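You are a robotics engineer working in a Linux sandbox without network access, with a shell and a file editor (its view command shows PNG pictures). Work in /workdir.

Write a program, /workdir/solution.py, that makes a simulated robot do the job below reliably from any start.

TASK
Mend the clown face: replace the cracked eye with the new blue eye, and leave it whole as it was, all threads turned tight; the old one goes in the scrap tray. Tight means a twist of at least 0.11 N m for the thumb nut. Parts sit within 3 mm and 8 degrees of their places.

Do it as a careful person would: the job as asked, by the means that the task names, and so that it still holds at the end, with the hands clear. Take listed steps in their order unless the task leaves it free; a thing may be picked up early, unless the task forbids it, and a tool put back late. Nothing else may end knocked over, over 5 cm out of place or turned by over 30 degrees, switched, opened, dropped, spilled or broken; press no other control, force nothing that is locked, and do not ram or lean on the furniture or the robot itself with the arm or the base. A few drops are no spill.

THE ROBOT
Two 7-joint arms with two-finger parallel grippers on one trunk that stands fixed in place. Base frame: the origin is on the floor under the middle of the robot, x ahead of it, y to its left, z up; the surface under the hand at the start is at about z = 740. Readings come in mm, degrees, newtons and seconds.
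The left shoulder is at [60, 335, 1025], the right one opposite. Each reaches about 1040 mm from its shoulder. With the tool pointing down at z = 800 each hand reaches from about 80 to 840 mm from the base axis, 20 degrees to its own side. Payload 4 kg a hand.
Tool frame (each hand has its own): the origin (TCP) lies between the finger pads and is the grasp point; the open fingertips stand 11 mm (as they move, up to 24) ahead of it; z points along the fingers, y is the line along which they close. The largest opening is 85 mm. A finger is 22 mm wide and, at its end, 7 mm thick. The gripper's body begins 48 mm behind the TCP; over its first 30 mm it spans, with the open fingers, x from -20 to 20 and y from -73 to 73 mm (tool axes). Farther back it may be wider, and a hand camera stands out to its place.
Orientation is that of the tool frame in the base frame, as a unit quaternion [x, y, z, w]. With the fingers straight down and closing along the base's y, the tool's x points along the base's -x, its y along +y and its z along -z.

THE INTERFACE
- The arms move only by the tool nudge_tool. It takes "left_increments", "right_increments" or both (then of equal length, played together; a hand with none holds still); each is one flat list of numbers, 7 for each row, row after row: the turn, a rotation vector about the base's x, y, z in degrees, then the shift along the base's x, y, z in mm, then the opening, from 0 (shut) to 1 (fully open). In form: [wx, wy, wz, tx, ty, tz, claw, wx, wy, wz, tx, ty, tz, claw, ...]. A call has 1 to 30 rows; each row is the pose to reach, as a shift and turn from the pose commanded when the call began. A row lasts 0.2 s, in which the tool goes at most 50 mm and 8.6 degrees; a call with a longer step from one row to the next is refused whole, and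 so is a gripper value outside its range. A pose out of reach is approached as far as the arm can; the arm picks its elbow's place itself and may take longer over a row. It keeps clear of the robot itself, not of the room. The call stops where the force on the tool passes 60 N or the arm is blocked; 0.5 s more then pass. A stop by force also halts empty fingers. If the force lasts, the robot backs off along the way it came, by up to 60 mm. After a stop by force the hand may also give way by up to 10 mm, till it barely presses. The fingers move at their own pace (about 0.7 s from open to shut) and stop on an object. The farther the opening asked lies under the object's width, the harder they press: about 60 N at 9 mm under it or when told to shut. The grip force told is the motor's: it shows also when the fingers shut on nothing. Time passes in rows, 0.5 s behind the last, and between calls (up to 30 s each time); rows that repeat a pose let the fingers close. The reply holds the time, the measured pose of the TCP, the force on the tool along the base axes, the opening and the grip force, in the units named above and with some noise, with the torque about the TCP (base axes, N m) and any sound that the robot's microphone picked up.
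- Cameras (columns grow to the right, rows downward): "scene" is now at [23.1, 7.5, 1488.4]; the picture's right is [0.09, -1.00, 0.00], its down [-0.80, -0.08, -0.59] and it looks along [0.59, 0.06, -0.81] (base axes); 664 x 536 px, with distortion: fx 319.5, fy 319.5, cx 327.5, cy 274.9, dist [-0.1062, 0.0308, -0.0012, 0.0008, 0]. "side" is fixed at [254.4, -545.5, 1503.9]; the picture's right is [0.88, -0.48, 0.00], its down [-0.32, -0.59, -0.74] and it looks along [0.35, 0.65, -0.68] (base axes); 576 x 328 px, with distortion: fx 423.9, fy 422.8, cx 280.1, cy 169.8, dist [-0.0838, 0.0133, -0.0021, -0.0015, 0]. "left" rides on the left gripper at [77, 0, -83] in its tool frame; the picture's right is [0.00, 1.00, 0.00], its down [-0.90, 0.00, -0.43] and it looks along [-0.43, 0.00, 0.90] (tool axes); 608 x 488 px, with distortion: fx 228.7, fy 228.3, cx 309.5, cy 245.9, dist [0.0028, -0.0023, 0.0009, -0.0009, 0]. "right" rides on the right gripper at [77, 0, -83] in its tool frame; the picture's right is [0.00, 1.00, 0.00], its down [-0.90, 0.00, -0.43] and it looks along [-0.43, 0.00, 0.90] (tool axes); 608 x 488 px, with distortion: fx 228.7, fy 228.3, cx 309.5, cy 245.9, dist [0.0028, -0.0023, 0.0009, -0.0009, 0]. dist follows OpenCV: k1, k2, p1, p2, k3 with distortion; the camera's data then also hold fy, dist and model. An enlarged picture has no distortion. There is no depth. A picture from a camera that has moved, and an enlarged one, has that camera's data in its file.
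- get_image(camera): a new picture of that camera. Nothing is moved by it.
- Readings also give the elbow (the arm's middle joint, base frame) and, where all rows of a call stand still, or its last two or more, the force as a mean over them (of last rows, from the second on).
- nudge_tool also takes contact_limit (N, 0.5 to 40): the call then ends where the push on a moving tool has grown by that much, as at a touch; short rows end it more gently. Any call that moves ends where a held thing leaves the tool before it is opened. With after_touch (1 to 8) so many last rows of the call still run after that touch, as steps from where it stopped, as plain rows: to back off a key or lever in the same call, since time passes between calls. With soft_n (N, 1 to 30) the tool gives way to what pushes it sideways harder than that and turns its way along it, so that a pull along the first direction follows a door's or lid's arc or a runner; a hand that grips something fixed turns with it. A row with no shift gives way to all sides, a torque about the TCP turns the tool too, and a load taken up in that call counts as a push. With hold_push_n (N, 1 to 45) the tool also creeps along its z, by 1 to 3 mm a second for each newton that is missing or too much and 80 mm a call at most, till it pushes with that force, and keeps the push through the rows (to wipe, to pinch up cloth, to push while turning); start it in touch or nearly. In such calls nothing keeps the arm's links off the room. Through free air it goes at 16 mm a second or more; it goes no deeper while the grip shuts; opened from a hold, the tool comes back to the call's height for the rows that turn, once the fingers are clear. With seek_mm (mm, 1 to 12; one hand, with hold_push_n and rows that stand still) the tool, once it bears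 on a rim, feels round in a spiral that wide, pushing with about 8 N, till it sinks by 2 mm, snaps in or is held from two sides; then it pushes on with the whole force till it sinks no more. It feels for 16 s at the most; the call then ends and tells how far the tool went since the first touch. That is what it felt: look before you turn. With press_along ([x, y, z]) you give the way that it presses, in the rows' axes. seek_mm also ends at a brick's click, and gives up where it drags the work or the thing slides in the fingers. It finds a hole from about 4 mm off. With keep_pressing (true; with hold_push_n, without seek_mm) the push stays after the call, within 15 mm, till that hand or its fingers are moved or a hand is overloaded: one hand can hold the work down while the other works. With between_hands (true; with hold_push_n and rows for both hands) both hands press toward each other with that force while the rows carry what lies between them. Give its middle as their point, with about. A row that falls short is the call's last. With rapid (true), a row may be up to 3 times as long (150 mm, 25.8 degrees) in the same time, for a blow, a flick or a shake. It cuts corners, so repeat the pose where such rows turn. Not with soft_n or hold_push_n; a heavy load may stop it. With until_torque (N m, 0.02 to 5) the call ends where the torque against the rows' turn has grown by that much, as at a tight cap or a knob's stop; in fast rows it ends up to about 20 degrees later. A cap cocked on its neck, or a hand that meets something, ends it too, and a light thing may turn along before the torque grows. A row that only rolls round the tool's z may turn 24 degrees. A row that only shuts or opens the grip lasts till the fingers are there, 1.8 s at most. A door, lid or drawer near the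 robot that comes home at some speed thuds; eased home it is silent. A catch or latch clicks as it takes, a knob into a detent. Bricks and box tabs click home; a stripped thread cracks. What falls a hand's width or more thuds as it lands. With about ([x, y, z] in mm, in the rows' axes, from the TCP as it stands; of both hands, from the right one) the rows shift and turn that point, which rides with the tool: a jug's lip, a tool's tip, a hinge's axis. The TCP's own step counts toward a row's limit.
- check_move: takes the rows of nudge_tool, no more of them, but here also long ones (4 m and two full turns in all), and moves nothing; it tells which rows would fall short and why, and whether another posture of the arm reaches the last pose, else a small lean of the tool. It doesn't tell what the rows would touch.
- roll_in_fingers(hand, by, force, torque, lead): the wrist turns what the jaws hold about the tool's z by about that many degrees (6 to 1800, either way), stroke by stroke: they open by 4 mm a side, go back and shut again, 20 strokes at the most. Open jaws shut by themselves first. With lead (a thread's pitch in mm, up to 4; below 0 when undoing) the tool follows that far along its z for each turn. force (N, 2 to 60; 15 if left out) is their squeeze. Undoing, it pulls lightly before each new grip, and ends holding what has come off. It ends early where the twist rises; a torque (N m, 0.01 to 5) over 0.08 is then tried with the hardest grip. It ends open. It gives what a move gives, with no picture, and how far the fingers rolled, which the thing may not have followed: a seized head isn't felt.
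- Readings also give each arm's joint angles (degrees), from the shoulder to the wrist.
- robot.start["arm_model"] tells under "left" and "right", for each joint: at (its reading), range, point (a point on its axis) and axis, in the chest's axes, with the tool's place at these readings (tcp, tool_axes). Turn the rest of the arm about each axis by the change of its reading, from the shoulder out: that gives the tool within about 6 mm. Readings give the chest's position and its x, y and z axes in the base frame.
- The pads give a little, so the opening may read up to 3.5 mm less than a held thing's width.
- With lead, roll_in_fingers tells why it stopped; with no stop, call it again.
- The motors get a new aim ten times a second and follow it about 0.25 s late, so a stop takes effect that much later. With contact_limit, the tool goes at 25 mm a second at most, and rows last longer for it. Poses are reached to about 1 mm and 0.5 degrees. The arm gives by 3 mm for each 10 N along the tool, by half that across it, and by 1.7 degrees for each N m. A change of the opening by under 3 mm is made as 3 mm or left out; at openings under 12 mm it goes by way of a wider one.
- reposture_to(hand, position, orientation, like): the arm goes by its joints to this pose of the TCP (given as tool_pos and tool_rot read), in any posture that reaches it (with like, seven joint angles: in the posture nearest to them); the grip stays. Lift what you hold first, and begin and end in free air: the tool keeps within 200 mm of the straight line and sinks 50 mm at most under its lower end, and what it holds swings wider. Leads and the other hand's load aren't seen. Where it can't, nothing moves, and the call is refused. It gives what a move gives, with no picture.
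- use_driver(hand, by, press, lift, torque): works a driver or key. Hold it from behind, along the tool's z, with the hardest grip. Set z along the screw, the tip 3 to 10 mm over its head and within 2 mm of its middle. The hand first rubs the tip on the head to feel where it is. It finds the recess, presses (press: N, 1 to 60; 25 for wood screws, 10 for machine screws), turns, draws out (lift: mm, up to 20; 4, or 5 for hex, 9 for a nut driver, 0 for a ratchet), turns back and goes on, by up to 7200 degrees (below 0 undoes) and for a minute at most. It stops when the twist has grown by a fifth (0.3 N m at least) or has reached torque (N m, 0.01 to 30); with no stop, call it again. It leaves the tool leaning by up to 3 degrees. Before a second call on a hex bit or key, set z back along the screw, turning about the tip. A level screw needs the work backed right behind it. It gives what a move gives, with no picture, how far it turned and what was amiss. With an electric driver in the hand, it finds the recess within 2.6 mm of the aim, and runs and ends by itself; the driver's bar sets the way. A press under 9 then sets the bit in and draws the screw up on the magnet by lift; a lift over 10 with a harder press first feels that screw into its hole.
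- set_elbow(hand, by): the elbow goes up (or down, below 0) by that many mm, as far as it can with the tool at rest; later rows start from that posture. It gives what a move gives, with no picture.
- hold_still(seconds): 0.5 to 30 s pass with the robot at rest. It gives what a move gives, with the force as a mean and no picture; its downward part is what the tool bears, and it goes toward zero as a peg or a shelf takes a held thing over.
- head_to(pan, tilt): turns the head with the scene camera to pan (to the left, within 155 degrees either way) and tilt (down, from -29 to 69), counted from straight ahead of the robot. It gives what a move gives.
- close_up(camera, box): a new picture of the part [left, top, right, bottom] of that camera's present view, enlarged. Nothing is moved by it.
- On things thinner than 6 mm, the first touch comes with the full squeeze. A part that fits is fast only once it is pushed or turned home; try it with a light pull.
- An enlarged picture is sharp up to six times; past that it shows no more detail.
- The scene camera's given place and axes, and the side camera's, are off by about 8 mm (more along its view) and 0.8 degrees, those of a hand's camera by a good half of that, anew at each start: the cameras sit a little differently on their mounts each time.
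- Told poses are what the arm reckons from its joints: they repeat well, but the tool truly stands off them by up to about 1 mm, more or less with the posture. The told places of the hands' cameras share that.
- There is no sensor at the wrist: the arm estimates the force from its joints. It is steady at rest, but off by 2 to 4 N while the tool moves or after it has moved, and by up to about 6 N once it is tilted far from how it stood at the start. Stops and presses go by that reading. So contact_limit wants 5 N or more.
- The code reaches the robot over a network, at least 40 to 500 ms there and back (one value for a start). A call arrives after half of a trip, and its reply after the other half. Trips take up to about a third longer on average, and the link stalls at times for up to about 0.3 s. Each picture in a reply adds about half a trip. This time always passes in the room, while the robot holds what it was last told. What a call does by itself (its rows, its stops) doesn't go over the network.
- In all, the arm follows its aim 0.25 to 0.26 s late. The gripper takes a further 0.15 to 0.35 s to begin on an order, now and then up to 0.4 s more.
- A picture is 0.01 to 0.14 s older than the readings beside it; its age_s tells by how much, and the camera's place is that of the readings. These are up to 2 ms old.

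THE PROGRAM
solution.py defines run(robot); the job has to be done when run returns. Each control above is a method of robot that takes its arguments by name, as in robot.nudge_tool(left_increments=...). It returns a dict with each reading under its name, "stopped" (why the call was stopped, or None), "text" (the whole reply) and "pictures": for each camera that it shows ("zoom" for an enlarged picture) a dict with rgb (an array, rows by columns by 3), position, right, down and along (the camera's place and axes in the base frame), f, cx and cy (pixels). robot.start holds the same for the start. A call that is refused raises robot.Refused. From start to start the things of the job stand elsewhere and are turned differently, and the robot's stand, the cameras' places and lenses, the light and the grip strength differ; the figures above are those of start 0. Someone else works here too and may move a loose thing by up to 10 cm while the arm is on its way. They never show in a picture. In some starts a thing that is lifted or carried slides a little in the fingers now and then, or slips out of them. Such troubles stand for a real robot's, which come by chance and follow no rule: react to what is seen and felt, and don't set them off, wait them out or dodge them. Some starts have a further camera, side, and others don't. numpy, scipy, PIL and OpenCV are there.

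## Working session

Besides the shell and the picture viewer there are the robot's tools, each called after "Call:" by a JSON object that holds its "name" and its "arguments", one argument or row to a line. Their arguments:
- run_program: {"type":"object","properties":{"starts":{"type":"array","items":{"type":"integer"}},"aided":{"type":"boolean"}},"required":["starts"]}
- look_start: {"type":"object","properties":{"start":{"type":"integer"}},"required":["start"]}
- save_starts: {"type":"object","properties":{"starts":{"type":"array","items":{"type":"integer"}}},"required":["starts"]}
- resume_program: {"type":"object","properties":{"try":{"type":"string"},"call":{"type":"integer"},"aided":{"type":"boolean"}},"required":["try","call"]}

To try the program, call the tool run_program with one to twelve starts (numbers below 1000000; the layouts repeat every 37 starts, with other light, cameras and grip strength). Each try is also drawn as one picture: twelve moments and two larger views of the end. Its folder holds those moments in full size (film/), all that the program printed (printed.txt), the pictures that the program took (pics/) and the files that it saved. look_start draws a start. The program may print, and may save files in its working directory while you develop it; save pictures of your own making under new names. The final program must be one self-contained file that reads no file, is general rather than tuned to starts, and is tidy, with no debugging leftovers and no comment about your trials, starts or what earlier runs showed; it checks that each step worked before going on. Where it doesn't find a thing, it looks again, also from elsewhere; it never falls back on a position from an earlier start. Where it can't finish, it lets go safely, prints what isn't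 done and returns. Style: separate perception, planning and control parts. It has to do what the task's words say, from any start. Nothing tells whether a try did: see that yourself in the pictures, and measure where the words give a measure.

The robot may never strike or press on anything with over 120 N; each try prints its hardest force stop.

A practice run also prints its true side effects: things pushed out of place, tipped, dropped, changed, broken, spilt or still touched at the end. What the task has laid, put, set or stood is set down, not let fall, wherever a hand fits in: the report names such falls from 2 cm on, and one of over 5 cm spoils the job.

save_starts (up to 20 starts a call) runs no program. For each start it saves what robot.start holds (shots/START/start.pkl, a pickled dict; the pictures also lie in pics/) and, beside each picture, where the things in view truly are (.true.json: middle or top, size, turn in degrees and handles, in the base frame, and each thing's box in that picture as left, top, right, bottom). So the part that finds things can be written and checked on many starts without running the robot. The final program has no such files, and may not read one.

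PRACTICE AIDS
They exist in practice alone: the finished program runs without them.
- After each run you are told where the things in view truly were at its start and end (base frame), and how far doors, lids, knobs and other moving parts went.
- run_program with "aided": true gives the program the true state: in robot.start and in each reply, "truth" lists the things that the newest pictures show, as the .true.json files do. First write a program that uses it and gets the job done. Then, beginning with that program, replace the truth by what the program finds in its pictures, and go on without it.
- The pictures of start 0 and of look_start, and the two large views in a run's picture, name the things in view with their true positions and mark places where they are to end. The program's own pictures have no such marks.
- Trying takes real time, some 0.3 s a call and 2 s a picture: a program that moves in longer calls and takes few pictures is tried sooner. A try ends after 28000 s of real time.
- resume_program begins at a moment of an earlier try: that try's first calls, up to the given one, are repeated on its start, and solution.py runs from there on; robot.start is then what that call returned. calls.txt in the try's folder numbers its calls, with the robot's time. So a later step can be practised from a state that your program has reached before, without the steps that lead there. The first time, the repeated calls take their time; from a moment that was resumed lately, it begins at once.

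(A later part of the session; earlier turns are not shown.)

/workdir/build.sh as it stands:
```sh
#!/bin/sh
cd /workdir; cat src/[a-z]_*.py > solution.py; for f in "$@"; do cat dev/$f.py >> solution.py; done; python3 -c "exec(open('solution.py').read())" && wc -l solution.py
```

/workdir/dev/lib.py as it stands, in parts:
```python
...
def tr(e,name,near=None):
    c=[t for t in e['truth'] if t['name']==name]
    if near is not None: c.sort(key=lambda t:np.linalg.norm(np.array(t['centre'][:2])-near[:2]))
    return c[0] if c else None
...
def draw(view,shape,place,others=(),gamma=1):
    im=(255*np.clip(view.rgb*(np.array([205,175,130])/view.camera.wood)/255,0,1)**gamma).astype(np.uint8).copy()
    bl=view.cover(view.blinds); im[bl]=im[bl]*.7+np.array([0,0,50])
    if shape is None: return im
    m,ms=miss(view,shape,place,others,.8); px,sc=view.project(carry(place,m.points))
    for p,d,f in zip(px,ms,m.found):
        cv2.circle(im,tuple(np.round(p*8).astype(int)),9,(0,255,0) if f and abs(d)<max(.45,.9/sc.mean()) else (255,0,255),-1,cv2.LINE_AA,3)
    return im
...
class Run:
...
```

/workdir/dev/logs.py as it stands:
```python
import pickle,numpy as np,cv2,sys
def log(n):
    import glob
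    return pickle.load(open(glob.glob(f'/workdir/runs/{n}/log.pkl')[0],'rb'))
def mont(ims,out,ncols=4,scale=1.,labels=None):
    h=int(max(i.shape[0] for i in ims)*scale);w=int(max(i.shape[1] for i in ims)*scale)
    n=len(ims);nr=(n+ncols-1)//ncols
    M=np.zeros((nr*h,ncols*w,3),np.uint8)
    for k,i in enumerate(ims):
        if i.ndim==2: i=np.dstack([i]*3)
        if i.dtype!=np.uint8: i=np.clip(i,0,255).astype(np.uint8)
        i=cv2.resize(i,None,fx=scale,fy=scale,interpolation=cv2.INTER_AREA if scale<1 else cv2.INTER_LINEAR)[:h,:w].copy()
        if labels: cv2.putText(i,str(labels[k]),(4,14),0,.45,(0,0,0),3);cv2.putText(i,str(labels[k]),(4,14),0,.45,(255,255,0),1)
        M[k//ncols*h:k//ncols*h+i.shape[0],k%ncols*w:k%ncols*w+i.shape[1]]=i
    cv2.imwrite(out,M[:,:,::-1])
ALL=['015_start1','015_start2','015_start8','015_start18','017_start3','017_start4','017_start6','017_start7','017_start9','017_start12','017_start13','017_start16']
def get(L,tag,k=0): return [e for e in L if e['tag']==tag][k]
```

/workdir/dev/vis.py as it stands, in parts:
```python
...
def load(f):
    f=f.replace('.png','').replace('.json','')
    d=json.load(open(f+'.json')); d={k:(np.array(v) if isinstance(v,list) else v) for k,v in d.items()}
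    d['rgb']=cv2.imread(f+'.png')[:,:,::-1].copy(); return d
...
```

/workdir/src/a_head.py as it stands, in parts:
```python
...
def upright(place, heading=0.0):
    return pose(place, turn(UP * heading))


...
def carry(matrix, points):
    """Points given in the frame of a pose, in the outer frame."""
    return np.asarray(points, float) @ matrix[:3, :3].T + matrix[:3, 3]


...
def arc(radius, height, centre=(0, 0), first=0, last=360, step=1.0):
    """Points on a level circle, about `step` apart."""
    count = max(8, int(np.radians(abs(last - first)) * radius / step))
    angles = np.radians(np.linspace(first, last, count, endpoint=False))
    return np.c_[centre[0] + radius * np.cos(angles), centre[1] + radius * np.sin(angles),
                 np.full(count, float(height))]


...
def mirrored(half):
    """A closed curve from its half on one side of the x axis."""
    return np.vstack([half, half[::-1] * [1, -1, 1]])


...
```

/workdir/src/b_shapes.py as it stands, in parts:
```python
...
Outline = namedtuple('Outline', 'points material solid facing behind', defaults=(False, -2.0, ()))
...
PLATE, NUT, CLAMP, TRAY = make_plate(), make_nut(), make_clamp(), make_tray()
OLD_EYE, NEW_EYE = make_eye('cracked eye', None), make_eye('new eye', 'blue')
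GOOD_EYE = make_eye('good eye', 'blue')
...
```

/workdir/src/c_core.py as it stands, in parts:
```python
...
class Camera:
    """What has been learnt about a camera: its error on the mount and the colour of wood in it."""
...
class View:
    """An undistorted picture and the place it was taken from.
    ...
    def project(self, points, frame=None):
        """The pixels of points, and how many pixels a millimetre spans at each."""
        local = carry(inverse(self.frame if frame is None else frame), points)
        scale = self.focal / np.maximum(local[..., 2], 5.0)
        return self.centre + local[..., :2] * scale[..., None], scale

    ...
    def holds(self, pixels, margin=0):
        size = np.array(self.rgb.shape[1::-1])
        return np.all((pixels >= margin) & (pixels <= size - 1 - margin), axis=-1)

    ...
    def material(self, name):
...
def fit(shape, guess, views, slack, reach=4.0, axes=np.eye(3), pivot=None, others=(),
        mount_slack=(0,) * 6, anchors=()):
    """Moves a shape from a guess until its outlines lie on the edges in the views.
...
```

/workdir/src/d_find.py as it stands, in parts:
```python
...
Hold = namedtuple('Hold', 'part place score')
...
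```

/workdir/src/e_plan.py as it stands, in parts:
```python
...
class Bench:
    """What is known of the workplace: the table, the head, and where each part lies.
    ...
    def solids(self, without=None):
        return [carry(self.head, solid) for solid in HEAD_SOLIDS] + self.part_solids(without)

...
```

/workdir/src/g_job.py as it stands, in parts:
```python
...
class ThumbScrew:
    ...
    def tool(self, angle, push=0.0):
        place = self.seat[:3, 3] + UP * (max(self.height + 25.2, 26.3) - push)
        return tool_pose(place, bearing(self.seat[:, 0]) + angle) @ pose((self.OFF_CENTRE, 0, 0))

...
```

```bash
cd /workdir; cut -c1-190 runs/021_start0/out.txt | sed 's/stopped in row/row/; s/ (right hand)//'
```

```text
[   7 c5] approach_face [585.19 -80.59 834.6 ]
[  10 c9]  = mount_by_fingers  Fit(0.83 P[ 485.2  -80.4 1004.9] h180.0 t179.9) [ 0.65 -0.52  2.82][ 0.    0.   -0.25]
[  13 c12]  = recognise_face  Fit(0.99 P[605.9 -65.6 791.8] h0.1 t0.0) 
[  29 c29]  = mount_by_face  Fit(0.97 P[604.9 -64.7 792.7] h0.1 t0.0) [-0.24 -0.8   2.05][ 0.03  0.33 -0.35]
[  29 c29]  = mount_by_face  Fit(0.97 P[604.9 -64.7 792.7] h0.1 t0.0) [-0.24 -0.8   2.05][ 0.03  0.33 -0.35]
[  29 c29] = approach_face  (()) 
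[  29 c29] search scrap tray
[  34 c31]  examine scrap tray [590.6   78.86 754.42]
[  39 c35]   = recognise scrap tray Fit(0.85 P[593.4  78.4 740.4] h52.3 t0.0) err[0.4 0.4 0.4] yaw-128.0 tilt0
[  39 c35]  = examine  True 
[  39 c35] search new eye
[  43 c37]  examine new eye [491.87  13.43 758.42]
[  49 c41]   = recognise new eye Fit(0.94 P[492.3  14.2 740.4] h0.0 t0.0) err[0.3 0.2 0.4] yaw76.0 tilt0
[  49 c41]  = examine  True 
[  49 c41] bring face plate Parking
[  49 c42]  = first_in_reach  Plan(-1.45 P[ 596.6 -224.7  799.4][ 0. -0.  0.]) 
[  49 c42]  take face plate P[-7.9  0.  59. ][-0. -0.  0.]
[  54 c44]   = refine face plate Fit(0.80 P[604.9 -64.7 792.7] h-0.2 t0.0) err[0.3 0.3 1. ] yaw-90.0 tilt0
[  57 c45]   = feel_toward  -0.32 
[  57 c46]   = refine face plate Fit(0.68 P[604.9 -64.8 792.7] h-0.2 t0.0) err[0.4 0.2 1. ] yaw-90.0 tilt0
[  59 c48]   = take_hold face plate Hold(0.67 pinch[ 0.01 -0.01 16.  ] swing0.0) err[0.3 0.2 1. ] yaw-90.0 tilt0
[  62 c49]     > nudge_tool heard: pop [596.8, -64.5, 889.8] F [1.3, -0.9, -0.9] Tz -0.08 o 18.7 g 59.7 yaw -0.3
[  62 c49]  put Parking
[  62 c50]   = first_in_reach  Plan(-1.43 P[ 596.6 -224.6  799.4][-0. -0. -0.]) 
[  65 c53]   = check_hold  Hold(0.85 pinch[ 0.07  0.41 16.26] swing2.3) err[ 0.7 -0.   0.8] yaw-90.0 tilt1
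[  65 c54]   = first_in_reach  Plan(-1.32 P[ 597.3 -225.1  799.7][-0. -2. -0.]) 
[  69 c56]       > nudge_tool row 7: touch [597.7, -225.1, 800.4] F [-0.6, 1.4, -0.1] Tz -0.02 o 18.7 g 59.5 yaw -0.5
[  70 c57]       > nudge_tool row 3: touch [597.8, -224.7, 800.4] F [0.0, 0.4, 0.4] Tz -0.04 o 18.7 g 59.8 yaw -0.5
[  70 c57]    = feel_toward  8.74 
[  70 c57]   = lower  0.74 
[  73 c60]   = refine face plate Fit(0.87 P[ 605.3 -224.8  740.4] h0.0 t0.0) err[0.7 0.2 0.7] yaw-90.0 tilt0
[  73 c60] look_inside 
[  79 c64]  = blueness  0.94 
[  79 c64]  = blueness  0.90 
[  79 c64]  = blueness  0.00 
[  79 c64]  = blueness  0.00 
[  79 c64]  = refine cracked eye Fit(0.70 P[613.6 -83.  787.7] h0.1 t0.0) err[-0.4  0.   0.7] yaw-90.0 tilt0
[  79 c64]  = refine good eye Fit(0.84 P[613.6 -46.8 787.7] h0.1 t0.0) err[-0.4  0.2  0.7] yaw-90.0 tilt0
[  79 c64]  = refine thumb nut Fit(0.87 P[584.  -64.7 802.4] h0.1 t0.0) err[0.1 0.3 0.7] yaw-90.0 tilt0
[  79 c64]  = refine eye clamp Fit(0.69 P[584.  -64.7 793.4] h-0.1 t0.0) err[-0.6  0.3 -0.1] yaw-90.0 tilt0
[  79 c64] undo 
[  82 c66]  = measure  None h=-0.13 err[0.1 0.3 0.5] yaw-90.0 tilt0
[  85 c67]  = feel_toward  -0.42 
[  98 c70]  = measure  None h=0.48 err[0.1 0.3 0.1] yaw126.0 tilt0
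[ 112 c73]  = measure  None h=1.43 err[0.1 0.3 0.1] yaw-13.0 tilt0
[ 125 c76]  = measure  None h=1.90 err[0.1 0.3 0.6] yaw-147.0 tilt0
[ 138 c79]  = measure  None h=2.55 err[0.1 0.3 0.2] yaw78.0 tilt0
[ 150 c82]  = measure  None h=3.14 err[ 0.1  0.3 -0.2] yaw-59.0 tilt0
[ 162 c85]  = measure  None h=3.62 err[0.1 0.3 0.3] yaw169.0 tilt0
[ 174 c88]  = measure  None h=4.59 err[0.1 0.3 0.3] yaw33.0 tilt0
[ 187 c91]  = measure  None h=4.93 err[0.1 0.3 0.6] yaw-102.0 tilt0
[ 200 c94]  = measure  None h=5.75 err[0.1 0.3 0.4] yaw123.0 tilt0
[ 212 c97]  = measure  None h=6.10 err[0.1 0.3 0.8] yaw-11.0 tilt0
[ 224 c100]  = measure  None h=6.55 err[0.1 0.3 1.2] yaw-149.0 tilt0
[ 224 c100] bring thumb nut Parking
[ 224 c101]  = first_in_reach  Plan(-1.60 P[474.8 -64.7 766.8][ 0. -0.  0.]) 
[ 224 c101]  take thumb nut P[ 0.   0.  26.4][-0. -0.  0.]
[ 228 c104]   = refine thumb nut Fit(0.85 P[584.3 -65.  809. ] h0.1 t0.0) err[0.4 0.  1.2] yaw-149.0 tilt0
[ 231 c105]   = feel_toward  0.06 
[ 231 c106]   = refine thumb nut Fit(0.97 P[583.9 -64.9 809. ] h0.1 t0.0) err[0.  0.1 1.2] yaw-149.0 tilt0
[ 233 c108]   = take_hold thumb nut Hold(0.97 pinch[ 1.62  0.09 16.77] swing-0.0) err[-0.7 -0.2  1.2] yaw-157.0 tilt0
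[ 235 c109]   = feel_toward  0.13 
[ 235 c109]  put Parking
[ 235 c110]   = first_in_reach  Plan(-1.59 P[476.4 -64.7 766.7][ 0.  0. -0.]) 
[ 239 c114]   = check_hold  Hold(0.97 pinch[ 1.62  0.09 16.77] swing-0.0) err[-0.2  0.4  0.4] yaw-157.0 tilt0 same
[ 241 c115]       > nudge_tool row 6: touch [477.0, -64.5, 767.4] F [-0.9, 0.0, 0.8] Tz -0.06 o 17.6 g 59.4 yaw 0.5
[ 242 c116]       > nudge_tool row 3: touch [477.0, -64.5, 767.4] F [-0.6, 0.2, 0.5] Tz -0.06 o 17.6 g 59.6 yaw 0.5
[ 242 c116]    = feel_toward  8.72 
[ 242 c116]   = lower  0.72 
[ 245 c119]   = refine thumb nut Fit(0.87 P[475.6 -64.4 740.4] h0.1 t0.0) err[-0.3  0.6  0.7] yaw-157.0 tilt0
[ 245 c119] bring eye clamp Parking
[ 245 c120]  = first_in_reach  Plan(-0.52 P[ 459.5 -174.7  769.4][ 0. -0.  0.]) 
[ 245 c120]  take eye clamp P[ 2.  0. 29.][-0. -0.  0.]
[ 248 c123]   = refine eye clamp Fit(0.81 P[583.8 -64.6 793.4] h-0.0 t0.0) err[-0.8  0.4 -0.1] yaw-90.0 tilt0
[ 251 c124]   = feel_toward  -0.22 
[ 251 c125]   = refine eye clamp Fit(0.89 P[583.4 -64.8 793.4] h0.1 t0.0) err[-1.2  0.2 -0.1] yaw-90.0 tilt0
[ 253 c127]   = take_hold eye clamp Hold(0.84 pinch[ 0.5  -0.   19.61] swing0.2) err[-1.1  0.3 -0.1] yaw-90.0 tilt0
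[ 255 c128]   = feel_toward  -0.48 
[ 255 c128]  put Parking
[ 255 c129]   = first_in_reach  Plan(-1.36 P[ 460.1 -174.6  769.5][ 1. -0. -0.]) 
[ 260 c133]   = check_hold  Hold(0.84 pinch[ 0.5  -0.   19.61] swing0.2) err[-0.3 -0.4  0.1] yaw-90.0 tilt0 same
[ 262 c134]       > nudge_tool row 6: touch [460.4, -174.2, 769.7] F [-0.5, 0.8, 1.3] Tz 0.03 o 18.0 g 59.4 yaw 0.6
[ 263 c135]       > nudge_tool row 3: touch [460.4, -174.3, 769.7] F [-0.1, 0.4, 0.8] Tz 0.06 o 18.0 g 60.1 yaw 0.6
[ 263 c135]    = feel_toward  8.17 
[ 263 c135]   = lower  0.17 
[ 266 c138]   = refine eye clamp Fit(1.00 P[ 458.5 -173.8  740.4] h0.1 t0.0) err[-0.1  0.3  0.9] yaw-90.0 tilt0
[ 266 c138] bring cracked eye Scrap
[ 266 c139]  = first_in_reach  Plan(0.58 P[593.4  78.4 784.1][ 2. -0.  0.]) 
[ 266 c139]  take cracked eye P[ 0.   0.  39.7][-50.  -0.   0.]
[ 271 c142]   = refine cracked eye Fit(0.86 P[613.6 -83.  787.7] h0.1 t0.0) err[-0.4  0.   0.7] yaw-90.0 tilt0
[ 274 c143]   = feel_toward  -0.91 
[ 274 c144]   = refine cracked eye Fit(0.90 P[613.5 -82.8 787.7] h0.1 t0.0) err[-0.5  0.2  0.7] yaw-90.0 tilt0
[ 275 c146]   = take_hold cracked eye Hold(0.89 pinch[ 0.14  0.07 15.72] swing-0.0) err[-0.5  0.3  0.7] yaw-90.0 tilt0
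[ 277 c147]   = feel_toward  0.02 
[ 277 c147]  look_at scrap tray
[ 280 c150]   = refine scrap tray Fit(0.69 P[592.5  78.8 740.4] h52.3 t0.0) err[-0.5  0.8  0.4] yaw-128.0 tilt0
[ 280 c150]  put Scrap
[ 280 c151]   = first_in_reach  Plan(0.06 P[592.6  78.8 783.8][ 2.  0. -0.]) 
[ 282 c153]   = check_hold  Hold(0.89 pinch[ 0.14  0.07 15.72] swing-0.0) err[-0.3 -0.6  0.1] yaw-38.0 tilt0 same
[ 286 c154]       > nudge_tool row 15: touch [592.9, 78.6, 784.0] F [0.0, 0.5, 0.4] Tz 0.05 o 20.2 g 59.8 yaw 1.9
[ 288 c155]       > nudge_tool row 4: touch [593.2, 78.8, 784.0] F [0.0, 0.4, -0.1] Tz 0.05 o 20.2 g 60.0 yaw 1.9
[ 288 c155]    = feel_toward  8.17 
[ 288 c155]   = lower  0.17 
[ 291 c158]   = refine cracked eye Fit(0.76 P[593.3  78.6 744.4] h52.3 t0.0) err[ 0.3 -0.4  0.4] yaw-38.0 tilt0
[ 291 c158] bring new eye Seat
[ 291 c159]  = first_in_reach  Plan(0.55 P[613.6 -83.  827.4][-50.  -0.   0.]) 
[ 291 c159]  take new eye P[ 0.   0.  39.7][-0. -0.  0.]
[ 294 c161]   = refine new eye Fit(0.95 P[492.1  14.2 740.4] h0.0 t0.0) err[0.1 0.2 0.4] yaw76.0 tilt0
[ 297 c162]   = feel_toward  -0.71 
[ 297 c163]   = refine new eye Fit(0.83 P[492.   14.1 740.4] h0.0 t0.0) err[0.  0.1 0.4] yaw76.0 tilt0
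[ 298 c165]   = take_hold new eye Hold(0.85 pinch[ 0.38  0.05 15.56] swing-0.0) err[-0.   0.1  0.4] yaw76.0 tilt0
[ 298 c165]  put Seat
[ 298 c166]   = first_in_reach  Plan(0.58 P[613.8 -83.3 827. ][-50.   0.  -0.]) 
[ 304 c170]   = check_hold  Hold(0.85 pinch[ 0.38  0.05 15.56] swing-0.0) err[-0.3  0.1  0.5] yaw26.0 tilt0 same
[ 307 c171]       > nudge_tool row 11: touch [613.7, -82.9, 826.5] F [1.0, 0.2, 0.3] Tz 0.05 o 19.4 g 59.6 yaw -50.1
[ 308 c172]       > nudge_tool row 3: touch [614.0, -82.7, 826.5] F [0.8, 0.4, 0.3] Tz 0.02 o 19.4 g 59.7 yaw -50.1
[ 308 c172]    = feel_toward  7.52 
[ 308 c172]   = lower  -0.48 
[ 311 c175]   = refine new eye Fit(0.93 P[614.1 -82.6 787.7] h-49.9 t0.0) err[0.1 0.4 0.7] yaw26.0 tilt0
[ 311 c176] = refine good eye Fit(0.97 P[613.9 -46.7 787.7] h0.1 t0.0) err[-0.1  0.3  0.7] yaw-90.0 tilt0
[ 311 c176] bring good eye Seat
[ 311 c176] bring eye clamp Seat
[ 311 c177]  = first_in_reach  Plan(0.88 P[586.  -64.7 822.4][-0. -0.  0.]) 
[ 311 c177]  take eye clamp P[ 2.  0. 29.][-0. -0.  0.]
[ 315 c180]   = refine eye clamp Fit(0.99 P[ 458.3 -174.1  740.4] h0.1 t0.0) err[-0.3 -0.1  0.9] yaw-90.0 tilt0
[ 318 c181]   = feel_toward  -0.22 
[ 318 c182]   = refine eye clamp Fit(0.98 P[ 458.  -174.1  740.4] h0.1 t0.0) err[-0.6 -0.1  0.9] yaw-90.0 tilt0
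[ 320 c184]   = take_hold eye clamp Hold(0.93 pinch[ 0.35  0.17 19.21] swing0.1) err[-0.6 -0.2 -0.1] yaw-90.0 tilt0
[ 320 c184]  put Seat
[ 320 c185]   = first_in_reach  Plan(0.04 P[586.3 -64.8 822.1][-1. -0. -0.]) 
[ 324 c188]   = check_hold  Hold(0.93 pinch[ 0.35  0.17 19.21] swing0.1) err[-0.8 -0.2  0.6] yaw-90.0 tilt0 same
[ 328 c189]       > nudge_tool row 19: touch [586.7, -64.5, 822.2] F [1.4, 1.3, 0.5] Tz 0.1 o 18.0 g 60.1 yaw -0.7
[ 330 c190]       > nudge_tool row 3: touch [586.6, -64.5, 822.2] F [1.4, 1.4, 0.4] Tz 0.11 o 18.0 g 59.8 yaw -0.7
[ 330 c190]    = feel_toward  8.08 
[ 330 c190]   = lower  0.08 
[ 333 c193]   = refine eye clamp Fit(0.93 P[584.5 -64.7 793.4] h-0.1 t0.0) err[-0.1  0.3 -0.1] yaw-90.0 tilt0
[ 333 c193] fit_nut 
[ 333 c193]  bring thumb nut Parking
[ 333 c193]  bring thumb nut Seat
[ 333 c194]   = first_in_reach  Plan(0.00 P[584.  -64.7 835.6][ 0. -0.  0.]) 
[ 333 c194]   take thumb nut P[ 0.   0.  26.4][-0. -0.  0.]
[ 336 c197]    = refine thumb nut Fit(0.86 P[475.8 -64.3 740.4] h0.1 t0.0) err[-0.1  0.7  0.7] yaw-157.0 tilt0
[ 339 c198]    = feel_toward  0.11 
[ 339 c199]    = refine thumb nut Fit(0.91 P[475.6 -64.4 740.4] h0.1 t0.0) err[-0.2  0.6  0.7] yaw-157.0 tilt0
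[ 341 c201]    = take_hold thumb nut Hold(0.98 pinch[-0.21  0.14 17.38] swing0.1) err[-0.3 -0.2 -0.3] yaw-157.0 tilt0
[ 341 c201]   put Seat
[ 341 c202]    = first_in_reach  Plan(0.02 P[583.8 -64.9 836.1][ 0. -0.  0.]) 
[ 344 c205]    = check_hold  Hold(0.98 pinch[-0.21  0.14 17.38] swing0.1) err[-0.2  0.5  0.2] yaw-157.0 tilt0 same
[ 347 c206]        > nudge_tool row 9: touch [583.6, -64.9, 835.2] F [0.6, -0.5, 0.2] Tz 0.04 o 17.6 g 59.6 yaw 0.3
[ 348 c207]        > nudge_tool row 3: touch [583.6, -64.9, 835.2] F [0.7, -0.8, 0.4] Tz 0.04 o 17.6 g 60.2 yaw 0.3
[ 348 c207]     = feel_toward  7.10 
[ 348 c207]    = lower  -0.90 
[ 351 c210]    = refine thumb nut Fit(0.85 P[583.4 -64.7 809.2] h0.1 t0.0) err[-0.5  0.3  1.5] yaw-157.0 tilt0
[ 351 c210]  run_down 
[ 354 c212]   = measure  None h=5.95 err[0.1 0.3 0.6] yaw-157.0 tilt0
[ 357 c213]   = feel_toward  -0.02 
[ 368 c216]   = measure  None h=5.32 err[ 0.1  0.3 -0. ] yaw-31.0 tilt0
[ 380 c219]   = measure  None h=4.62 err[0.1 0.3 0.3] yaw101.0 tilt0
[ 391 c222]   = measure  None h=4.28 err[ 0.1  0.3 -0.1] yaw-123.0 tilt0
[ 403 c225]   = measure  None h=2.96 err[ 0.1  0.3 -0.4] yaw12.0 tilt0
[ 414 c228]   = measure  None h=2.69 err[0.1 0.3 0.4] yaw146.0 tilt0
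[ 426 c231]   = measure  None h=2.20 err[ 0.1  0.3 -0.1] yaw-78.0 tilt0
[ 438 c234]   = measure  None h=1.60 err[0.1 0.3 0.3] yaw55.0 tilt0
[ 449 c237]   = measure  None h=1.03 err[0.1 0.3 0.7] yaw-168.0 tilt0
[ 461 c240]   = measure  None h=0.17 err[ 0.1  0.3 -0.2] yaw-34.0 tilt0
[ 461 c240]  tighten 
[ 468 c243]     > nudge_tool  [580.4, -61.9, 828.6] F [1.6, -2.2, -0.1] Tz -0.01 o 17.6 g 52.8 yaw -38.0
[ 479 c247]     > nudge_tool row 15: the torque grew by the amount asked [579.9, -63.5, 828.8] F [0.0, -2.0, -0.5] Tz -0.01 o 18.7 g 59.7 yaw -16.4
[ 486 c251]     > nudge_tool row 3: the torque grew by the amount asked [579.9, -67.3, 828.8] F [0.0, 0.8, -0.5] Tz -0.11 o 17.6 g 46.8 yaw 33.4
[ 491 c255]     > nudge_tool row 2: the torque grew by the amount asked [579.6, -67.8, 829.1] F [1.0, 1.3, 0.4] Tz -0.21 o 17.6 g 54.2 yaw 35.7
[ 496 c259]     > nudge_tool row 2: the torque grew by the amount asked [580.2, -67.5, 829.1] F [0.0, 1.7, 0.9] Tz -0.15 o 17.6 g 56.0 yaw 36.2
[ 497 c261]   = measure  None h=-0.17 err[0.1 0.3 0.5] yaw-166.0 tilt0
[ 497 c261] fit_plate 
[ 497 c261]  bring face plate Seat
[ 497 c262]   = first_in_reach  Plan(0.00 P[597.  -64.7 853.1][ 0. -0.  0.]) 
[ 497 c262]   take face plate P[-7.9  0.  59. ][-0. -0.  0.]
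[ 502 c266]    = refine face plate Fit(0.83 P[ 605.4 -224.7  740.4] h0.3 t0.0) err[0.8 0.3 0.7] yaw-90.0 tilt0
[ 505 c267]    = feel_toward  -0.32 
[ 505 c268]    = refine face plate Fit(0.78 P[ 605.5 -224.5  740.4] h0.2 t0.0) err[0.9 0.5 0.7] yaw-90.0 tilt0
[ 507 c270]    = take_hold face plate Hold(0.79 pinch[ 0.2  -0.07 16.07] swing0.1) err[0.9 0.6 0.7] yaw-90.0 tilt0
[ 507 c270]   put Seat
[ 507 c271]    = first_in_reach  Plan(0.03 P[597.2 -64.6 853.2][-0. -0. -0.]) 
[ 511 c274]    = check_hold  Hold(0.76 pinch[ 0.99  0.02 15.6 ] swing1.0) err[-0.  -0.3  1.5] yaw-90.0 tilt0
[ 511 c275]    = first_in_reach  Plan(0.07 P[598.3 -64.7 852.7][-0. -1. -0.]) 
[ 517 c277]        > nudge_tool row 21: touch [598.9, -64.3, 853.2] F [-0.4, 0.2, 0.1] Tz -0.06 o 18.7 g 59.7 yaw -0.1
[ 518 c278]        > nudge_tool row 4: touch [598.8, -64.2, 853.1] F [0.1, 0.1, 1.1] Tz -0.09 o 18.7 g 59.4 yaw -0.1
[ 518 c278]     = feel_toward  8.41 
[ 518 c278]    = lower  0.41 
[ 521 c281]    = refine face plate Fit(0.85 P[605.  -64.6 794.1] h-0.2 t0.0) err[0.4 0.4 1.4] yaw-90.0 tilt0
[ 526 c283]     > nudge_tool row 8: touch [597.7, -64.7, 869.2] F [0.8, -0.1, 0.3] Tz -0.03 o 0.0 g 44.5 yaw -0.1
[ 527 c284]  = feel_toward  3.36 
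[ 530 c287]    > nudge_tool  [597.7, -64.4, 869.0] F [-3.1, -2.9, 17.2] Tz -0.07 o 0.0 g 50.1 yaw -0.2
[ 531 c288]    > nudge_tool  [597.7, -64.3, 869.0] F [-4.4, -3.9, 21.8] Tz -0.08 o 0.0 g 49.7 yaw -0.2
[ 532 c289]    > nudge_tool  [597.7, -64.2, 868.9] F [-5.5, -4.4, 26.1] Tz -0.09 o 0.0 g 50.0 yaw -0.2
[ 533 c290]    > nudge_tool  [598.1, -63.8, 868.4] F [-6.5, -4.1, 30.5] Tz -0.06 o 0.0 g 49.9 yaw -0.2
[ 534 c291]    > nudge_tool heard: snap [597.2, -64.7, 868.0] F [-9.4, -7.1, 34.0] Tz -0.07 o 0.0 g 49.8 yaw -0.1
[ 535 c292] check_scrap 
[ 535 c292]  look_at scrap tray
[ 538 c294]   = refine scrap tray Fit(0.80 P[593.3  78.2 740.4] h52.4 t0.0) err[0.3 0.2 0.4] yaw-128.0 tilt0
[ 538 c295]  = refine cracked eye Fit(0.77 P[593.3  78.5 744.4] h52.3 t0.0) err[ 0.3 -0.5  0.4] yaw-38.0 tilt0
[ 538 c295]  bring cracked eye Scrap
[ 543 c296] end
```

```bash
cd /workdir && cut -c1-170 runs/021_start8/out.txt | head -30
```

```text
[   8 c5] approach_face [655.11 -17.81 834.6 ]
[  12 c9]  = mount_by_fingers  Fit(0.96 P[ 554.9  -17.7 1003.9] h180.0 t179.9) [-2.5  -6.36  4.45][ 0.    0.   -0.34]
[  15 c12]  = recognise_face  Fit(0.99 P[655.5 -14.2 791.9] h-0.3 t0.0) 
[  34 c29]  = mount_by_face  Fit(0.96 P[655.  -14.9 792.5] h0.0 t0.0) [-2.12 -6.54  4.09][-0.02 -0.19 -0.35]
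[  34 c29]  = mount_by_face  Fit(0.96 P[655.  -14.9 792.5] h0.0 t0.0) [-2.12 -6.54  4.08][-0.02 -0.19 -0.35]
[  34 c29] = approach_face  (()) 
[  34 c29] search scrap tray
[  39 c31]  examine scrap tray [664.19 125.95 754.22]
[  43 c35]   = recognise scrap tray Fit(0.52 P[665.7 123.8 740.2] h129.0 t0.0) err[-0.3  0.8  0.2] yaw-51.0 tilt0
[  43 c35]  = examine  False 
[  56 c44]  examine scrap tray [906.16 266.84 754.22]
[  61 c46]   !! SETBACK there is no room to look
[  63 c47]    > nudge_tool right hand out of reach, approached as far as the arm can: row 8 (row 8: joint 4 at its end (1 is at the shoulder) [764.8, 121.7, 886.0] F [1.1
[  64 c48]    > nudge_tool right hand out of reach, approached as far as the arm can: row 1 (row 1: joint 4 at its end (1 is at the shoulder) [758.4, 115.1, 886.6] F [0.9
[  71 c52]  !! SETBACK the scrap tray is nowhere to be seen
[  71 c52] recover 
[  73 c54] search scrap tray
[  77 c56]  examine scrap tray [664.1  126.35 754.22]
[  82 c60]   = recognise scrap tray Fit(0.52 P[665.9 123.8 740.2] h129.0 t0.0) err[-0.1  0.8  0.2] yaw-51.0 tilt0
[  82 c60]  = examine  False 
[ 105 c75]  !! SETBACK the scrap tray is nowhere to be seen
[ 105 c75] recover 
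[ 107 c77] search scrap tray
[ 111 c79]  examine scrap tray [664.3  126.35 754.22]
[ 116 c83]   = recognise scrap tray Fit(0.52 P[665.7 123.8 740.2] h129.0 t0.0) err[-0.3  0.8  0.2] yaw-51.0 tilt0
[ 116 c83]  = examine  False 
[ 138 c98]  !! SETBACK the scrap tray is nowhere to be seen
[ 138 c98] recover 
[ 141 c100] search scrap tray
[ 144 c102]  examine scrap tray [664.21 126.51 754.22]
```

```bash
cd /workdir && cat >> dev/lib.py <<'E'
PARTS={p.name:p for p in (PLATE,NUT,CLAMP,TRAY,OLD_EYE,NEW_EYE,GOOD_EYE)}
class Views:
    def __init__(s,n): s.n=n; s.L=pickle.load(open(f'/workdir/runs/{n}/views.pkl','rb'))
    def at(s,c):
        e=min(s.L,key=lambda e:abs(e['n']-c)); return s.view(e)
    def view(s,e):
        cam=Camera(); cam.mount,cam.wood=e['mount'],e['wood']
        if e['tool'] is not None and e['n']<30: cam.mount=s.L[-1]['mount']
        v=View(dict(e['pic'],rgb=cv2.imdecode(e['jpg'],1)),cam,None if e['tool'] is None else e['tool'][:3,3],e['o']); v.e=e
        if e['head'] is not None:
            v.bench=Bench(e['head']); v.bench.places={PARTS[k]:p for k,p in e['places'].items()}
        v.hold=Hold(PARTS[e['hold'][0]],*e['hold'][1:]) if e['hold'] else None
        return v
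E
cat > /tmp/a.py <<'E'
exec(open('/workdir/dev/lib.py').read())
ims=[]
V=Views('021_start8')
for c in (33,35):
    v=V.at(c); p=upright((665.7,123.8,740.2),129); ims+=[draw(v,TRAY.shape,p,v.bench.solids()),v.material('grey')*255]
V=Views('021_start0')
for c in (46,48):
    v=V.at(c); ims.append(draw(v,PLATE.shape,v.bench.places[PLATE],v.bench.solids(PLATE)))
for c in (53,274):
    v=V.at(c); ims.append(draw(v,PLATE.shape,v.tool@v.hold.place))
mont(ims,'m0.png',4,.75)
E
python3 /tmp/a.py
```

```text
(no output)
```

View /workdir/m0.png

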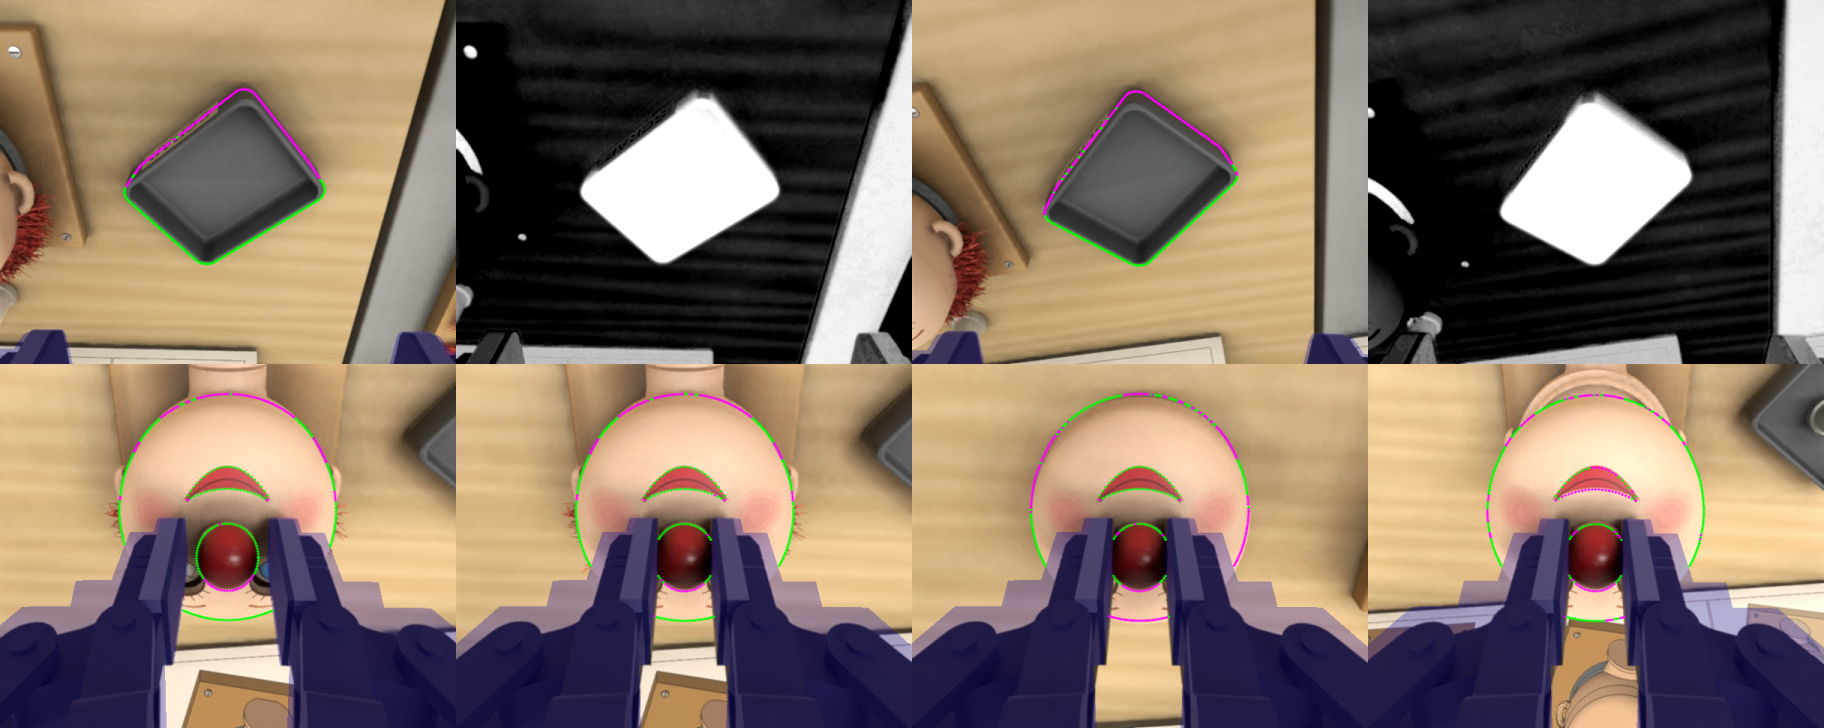

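```bash
cd /workdir && cat > /tmp/a.py <<'E'
exec(open('/workdir/dev/lib.py').read())
cases=[]
for n,cs in (('021_start8',[(33,35)]),('021_start0',[(33,35),(150,),(294,)]),('021_start18',[(33,35)])):
    V=Views(n)
    for c in cs:
        vs=[V.at(k) for k in c]; T=tr(vs[0].e,'scrap tray')
        if vs[0].hold: vs[0].blinds+=[carry(vs[0].tool@vs[0].hold.place,s) for s in vs[0].hold.part.solids]
        cases.append((vs,upright((*T['centre'][:2],vs[0].bench.table),T['yaw'])))
for n in ALL:
    r=Run(n)
    for tag in ('set cracked eye','survey'):
        try: v=r.v(tag)
        except IndexError: continue
        T=tr(v.e,'scrap tray')
        if T and v.holds(v.project(np.array(T['centre']))[0],30): cases.append(([v],upright((*T['centre'][:2],r.table),T['yaw'])))
def rim(inset,z):
    q=arc(8-inset,z,(34.5,26.7),0,90,.8)
    half=np.vstack([np.linspace((42.5-inset,0,z),q[0],30,endpoint=False),q,np.linspace((34.5,34.7-inset,z),(0,34.7-inset,z),40,endpoint=False)])
    return mirrored(np.vstack([half,half[::-1]*[-1,1,1]]))
for name,shape in (('old',TRAY.shape),('outer',[Outline(rim(0,21),None)]),('outer22',[Outline(rim(0.4,22),None)]),*((f'in{i}',[Outline(rim(i,22),None)]) for i in (2,2.5,3,3.5)),('sil+in',TRAY.shape+[Outline(rim(2.8,22),None)]),('out+in',[Outline(rim(0,21),None),Outline(rim(2.8,22),None)])):
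    fs=[fit(shape,p,vs,(1,1,0,0,0,2),1.2) for vs,p in cases]
    print(name,np.array([f.score for f in fs]), np.round(max(np.linalg.norm((f.place-p)[:2,3]) for f,(vs,p) in zip(fs,cases)),1))
mont([cases[i][0][0].rgb[100:380,130:470] for i in (0,1,3,4)],'m0.png',4,1.4)
E
python3 /tmp/a.py
```

```text
old [0.51 0.85 0.76 0.78 0.74 0.83 0.44 0.89 0.7  0.69 0.6  0.76 0.71 0.66 0.58 0.78 0.87 0.58 0.72 0.87 0.54 0.7  0.88 0.6  0.72 0.81] 3.5
outer [0.71 0.97 0.97 0.97 0.6  0.75 0.4  0.77 0.79 0.81 0.67 0.63 0.92 0.72 0.69 0.82 0.84 0.61 0.85 0.97 0.76 0.9  0.99 0.7  0.81 0.83] 2.1
outer22 [0.94 0.87 0.96 0.97 0.77 0.78 0.55 0.68 0.81 0.71 0.79 0.92 0.46 0.75 0.72 0.86 0.97 0.56 0.84 0.95 0.79 0.75 0.96 0.48 0.92 0.76] 2.6
in2 [0.8  0.7  0.83 0.87 0.5  0.91 0.71 0.89 0.85 0.87 0.75 0.73 0.77 0.77 0.65 0.84 0.83 0.62 0.69 0.93 0.83 0.88 0.74 0.6  0.75 0.59] 2.2
in2.5 [0.57 0.77 0.75 0.78 0.71 0.79 0.75 0.79 0.67 0.76 0.78 0.69 1.   0.83 1.   0.75 0.93 0.92 0.95 0.76 0.8  0.66 0.88 0.7  0.88 0.92] 1.7
in3 [0.76 0.63 0.69 0.67 0.48 0.94 0.73 0.86 0.66 0.94 0.62 0.7  0.71 0.85 0.95 0.67 0.73 0.9  0.83 0.69 0.93 0.68 0.8  0.72 0.8  0.76] 1.6
in3.5 [0.53 0.64 0.56 0.45 0.37 0.58 0.52 0.48 0.46 0.68 0.31 0.51 0.48 0.83 0.51 0.56 0.72 0.5  0.35 0.5  0.61 0.47 0.63 0.52 0.7  0.67] 1.4
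sil+in [0.65 0.82 0.81 0.84 0.62 0.83 0.46 0.81 0.55 0.8  0.4  0.84 0.7  0.8  0.77 0.65 0.88 0.78 0.76 0.72 0.72 0.66 0.9  0.66 0.84 0.87] 1.7
out+in [0.74 0.86 0.92 0.93 0.58 0.78 0.54 0.92 0.68 0.86 0.63 0.82 0.84 0.86 0.85 0.74 0.92 0.8  0.82 0.83 0.81 0.77 0.84 0.58 0.9  0.92] 1.6
```

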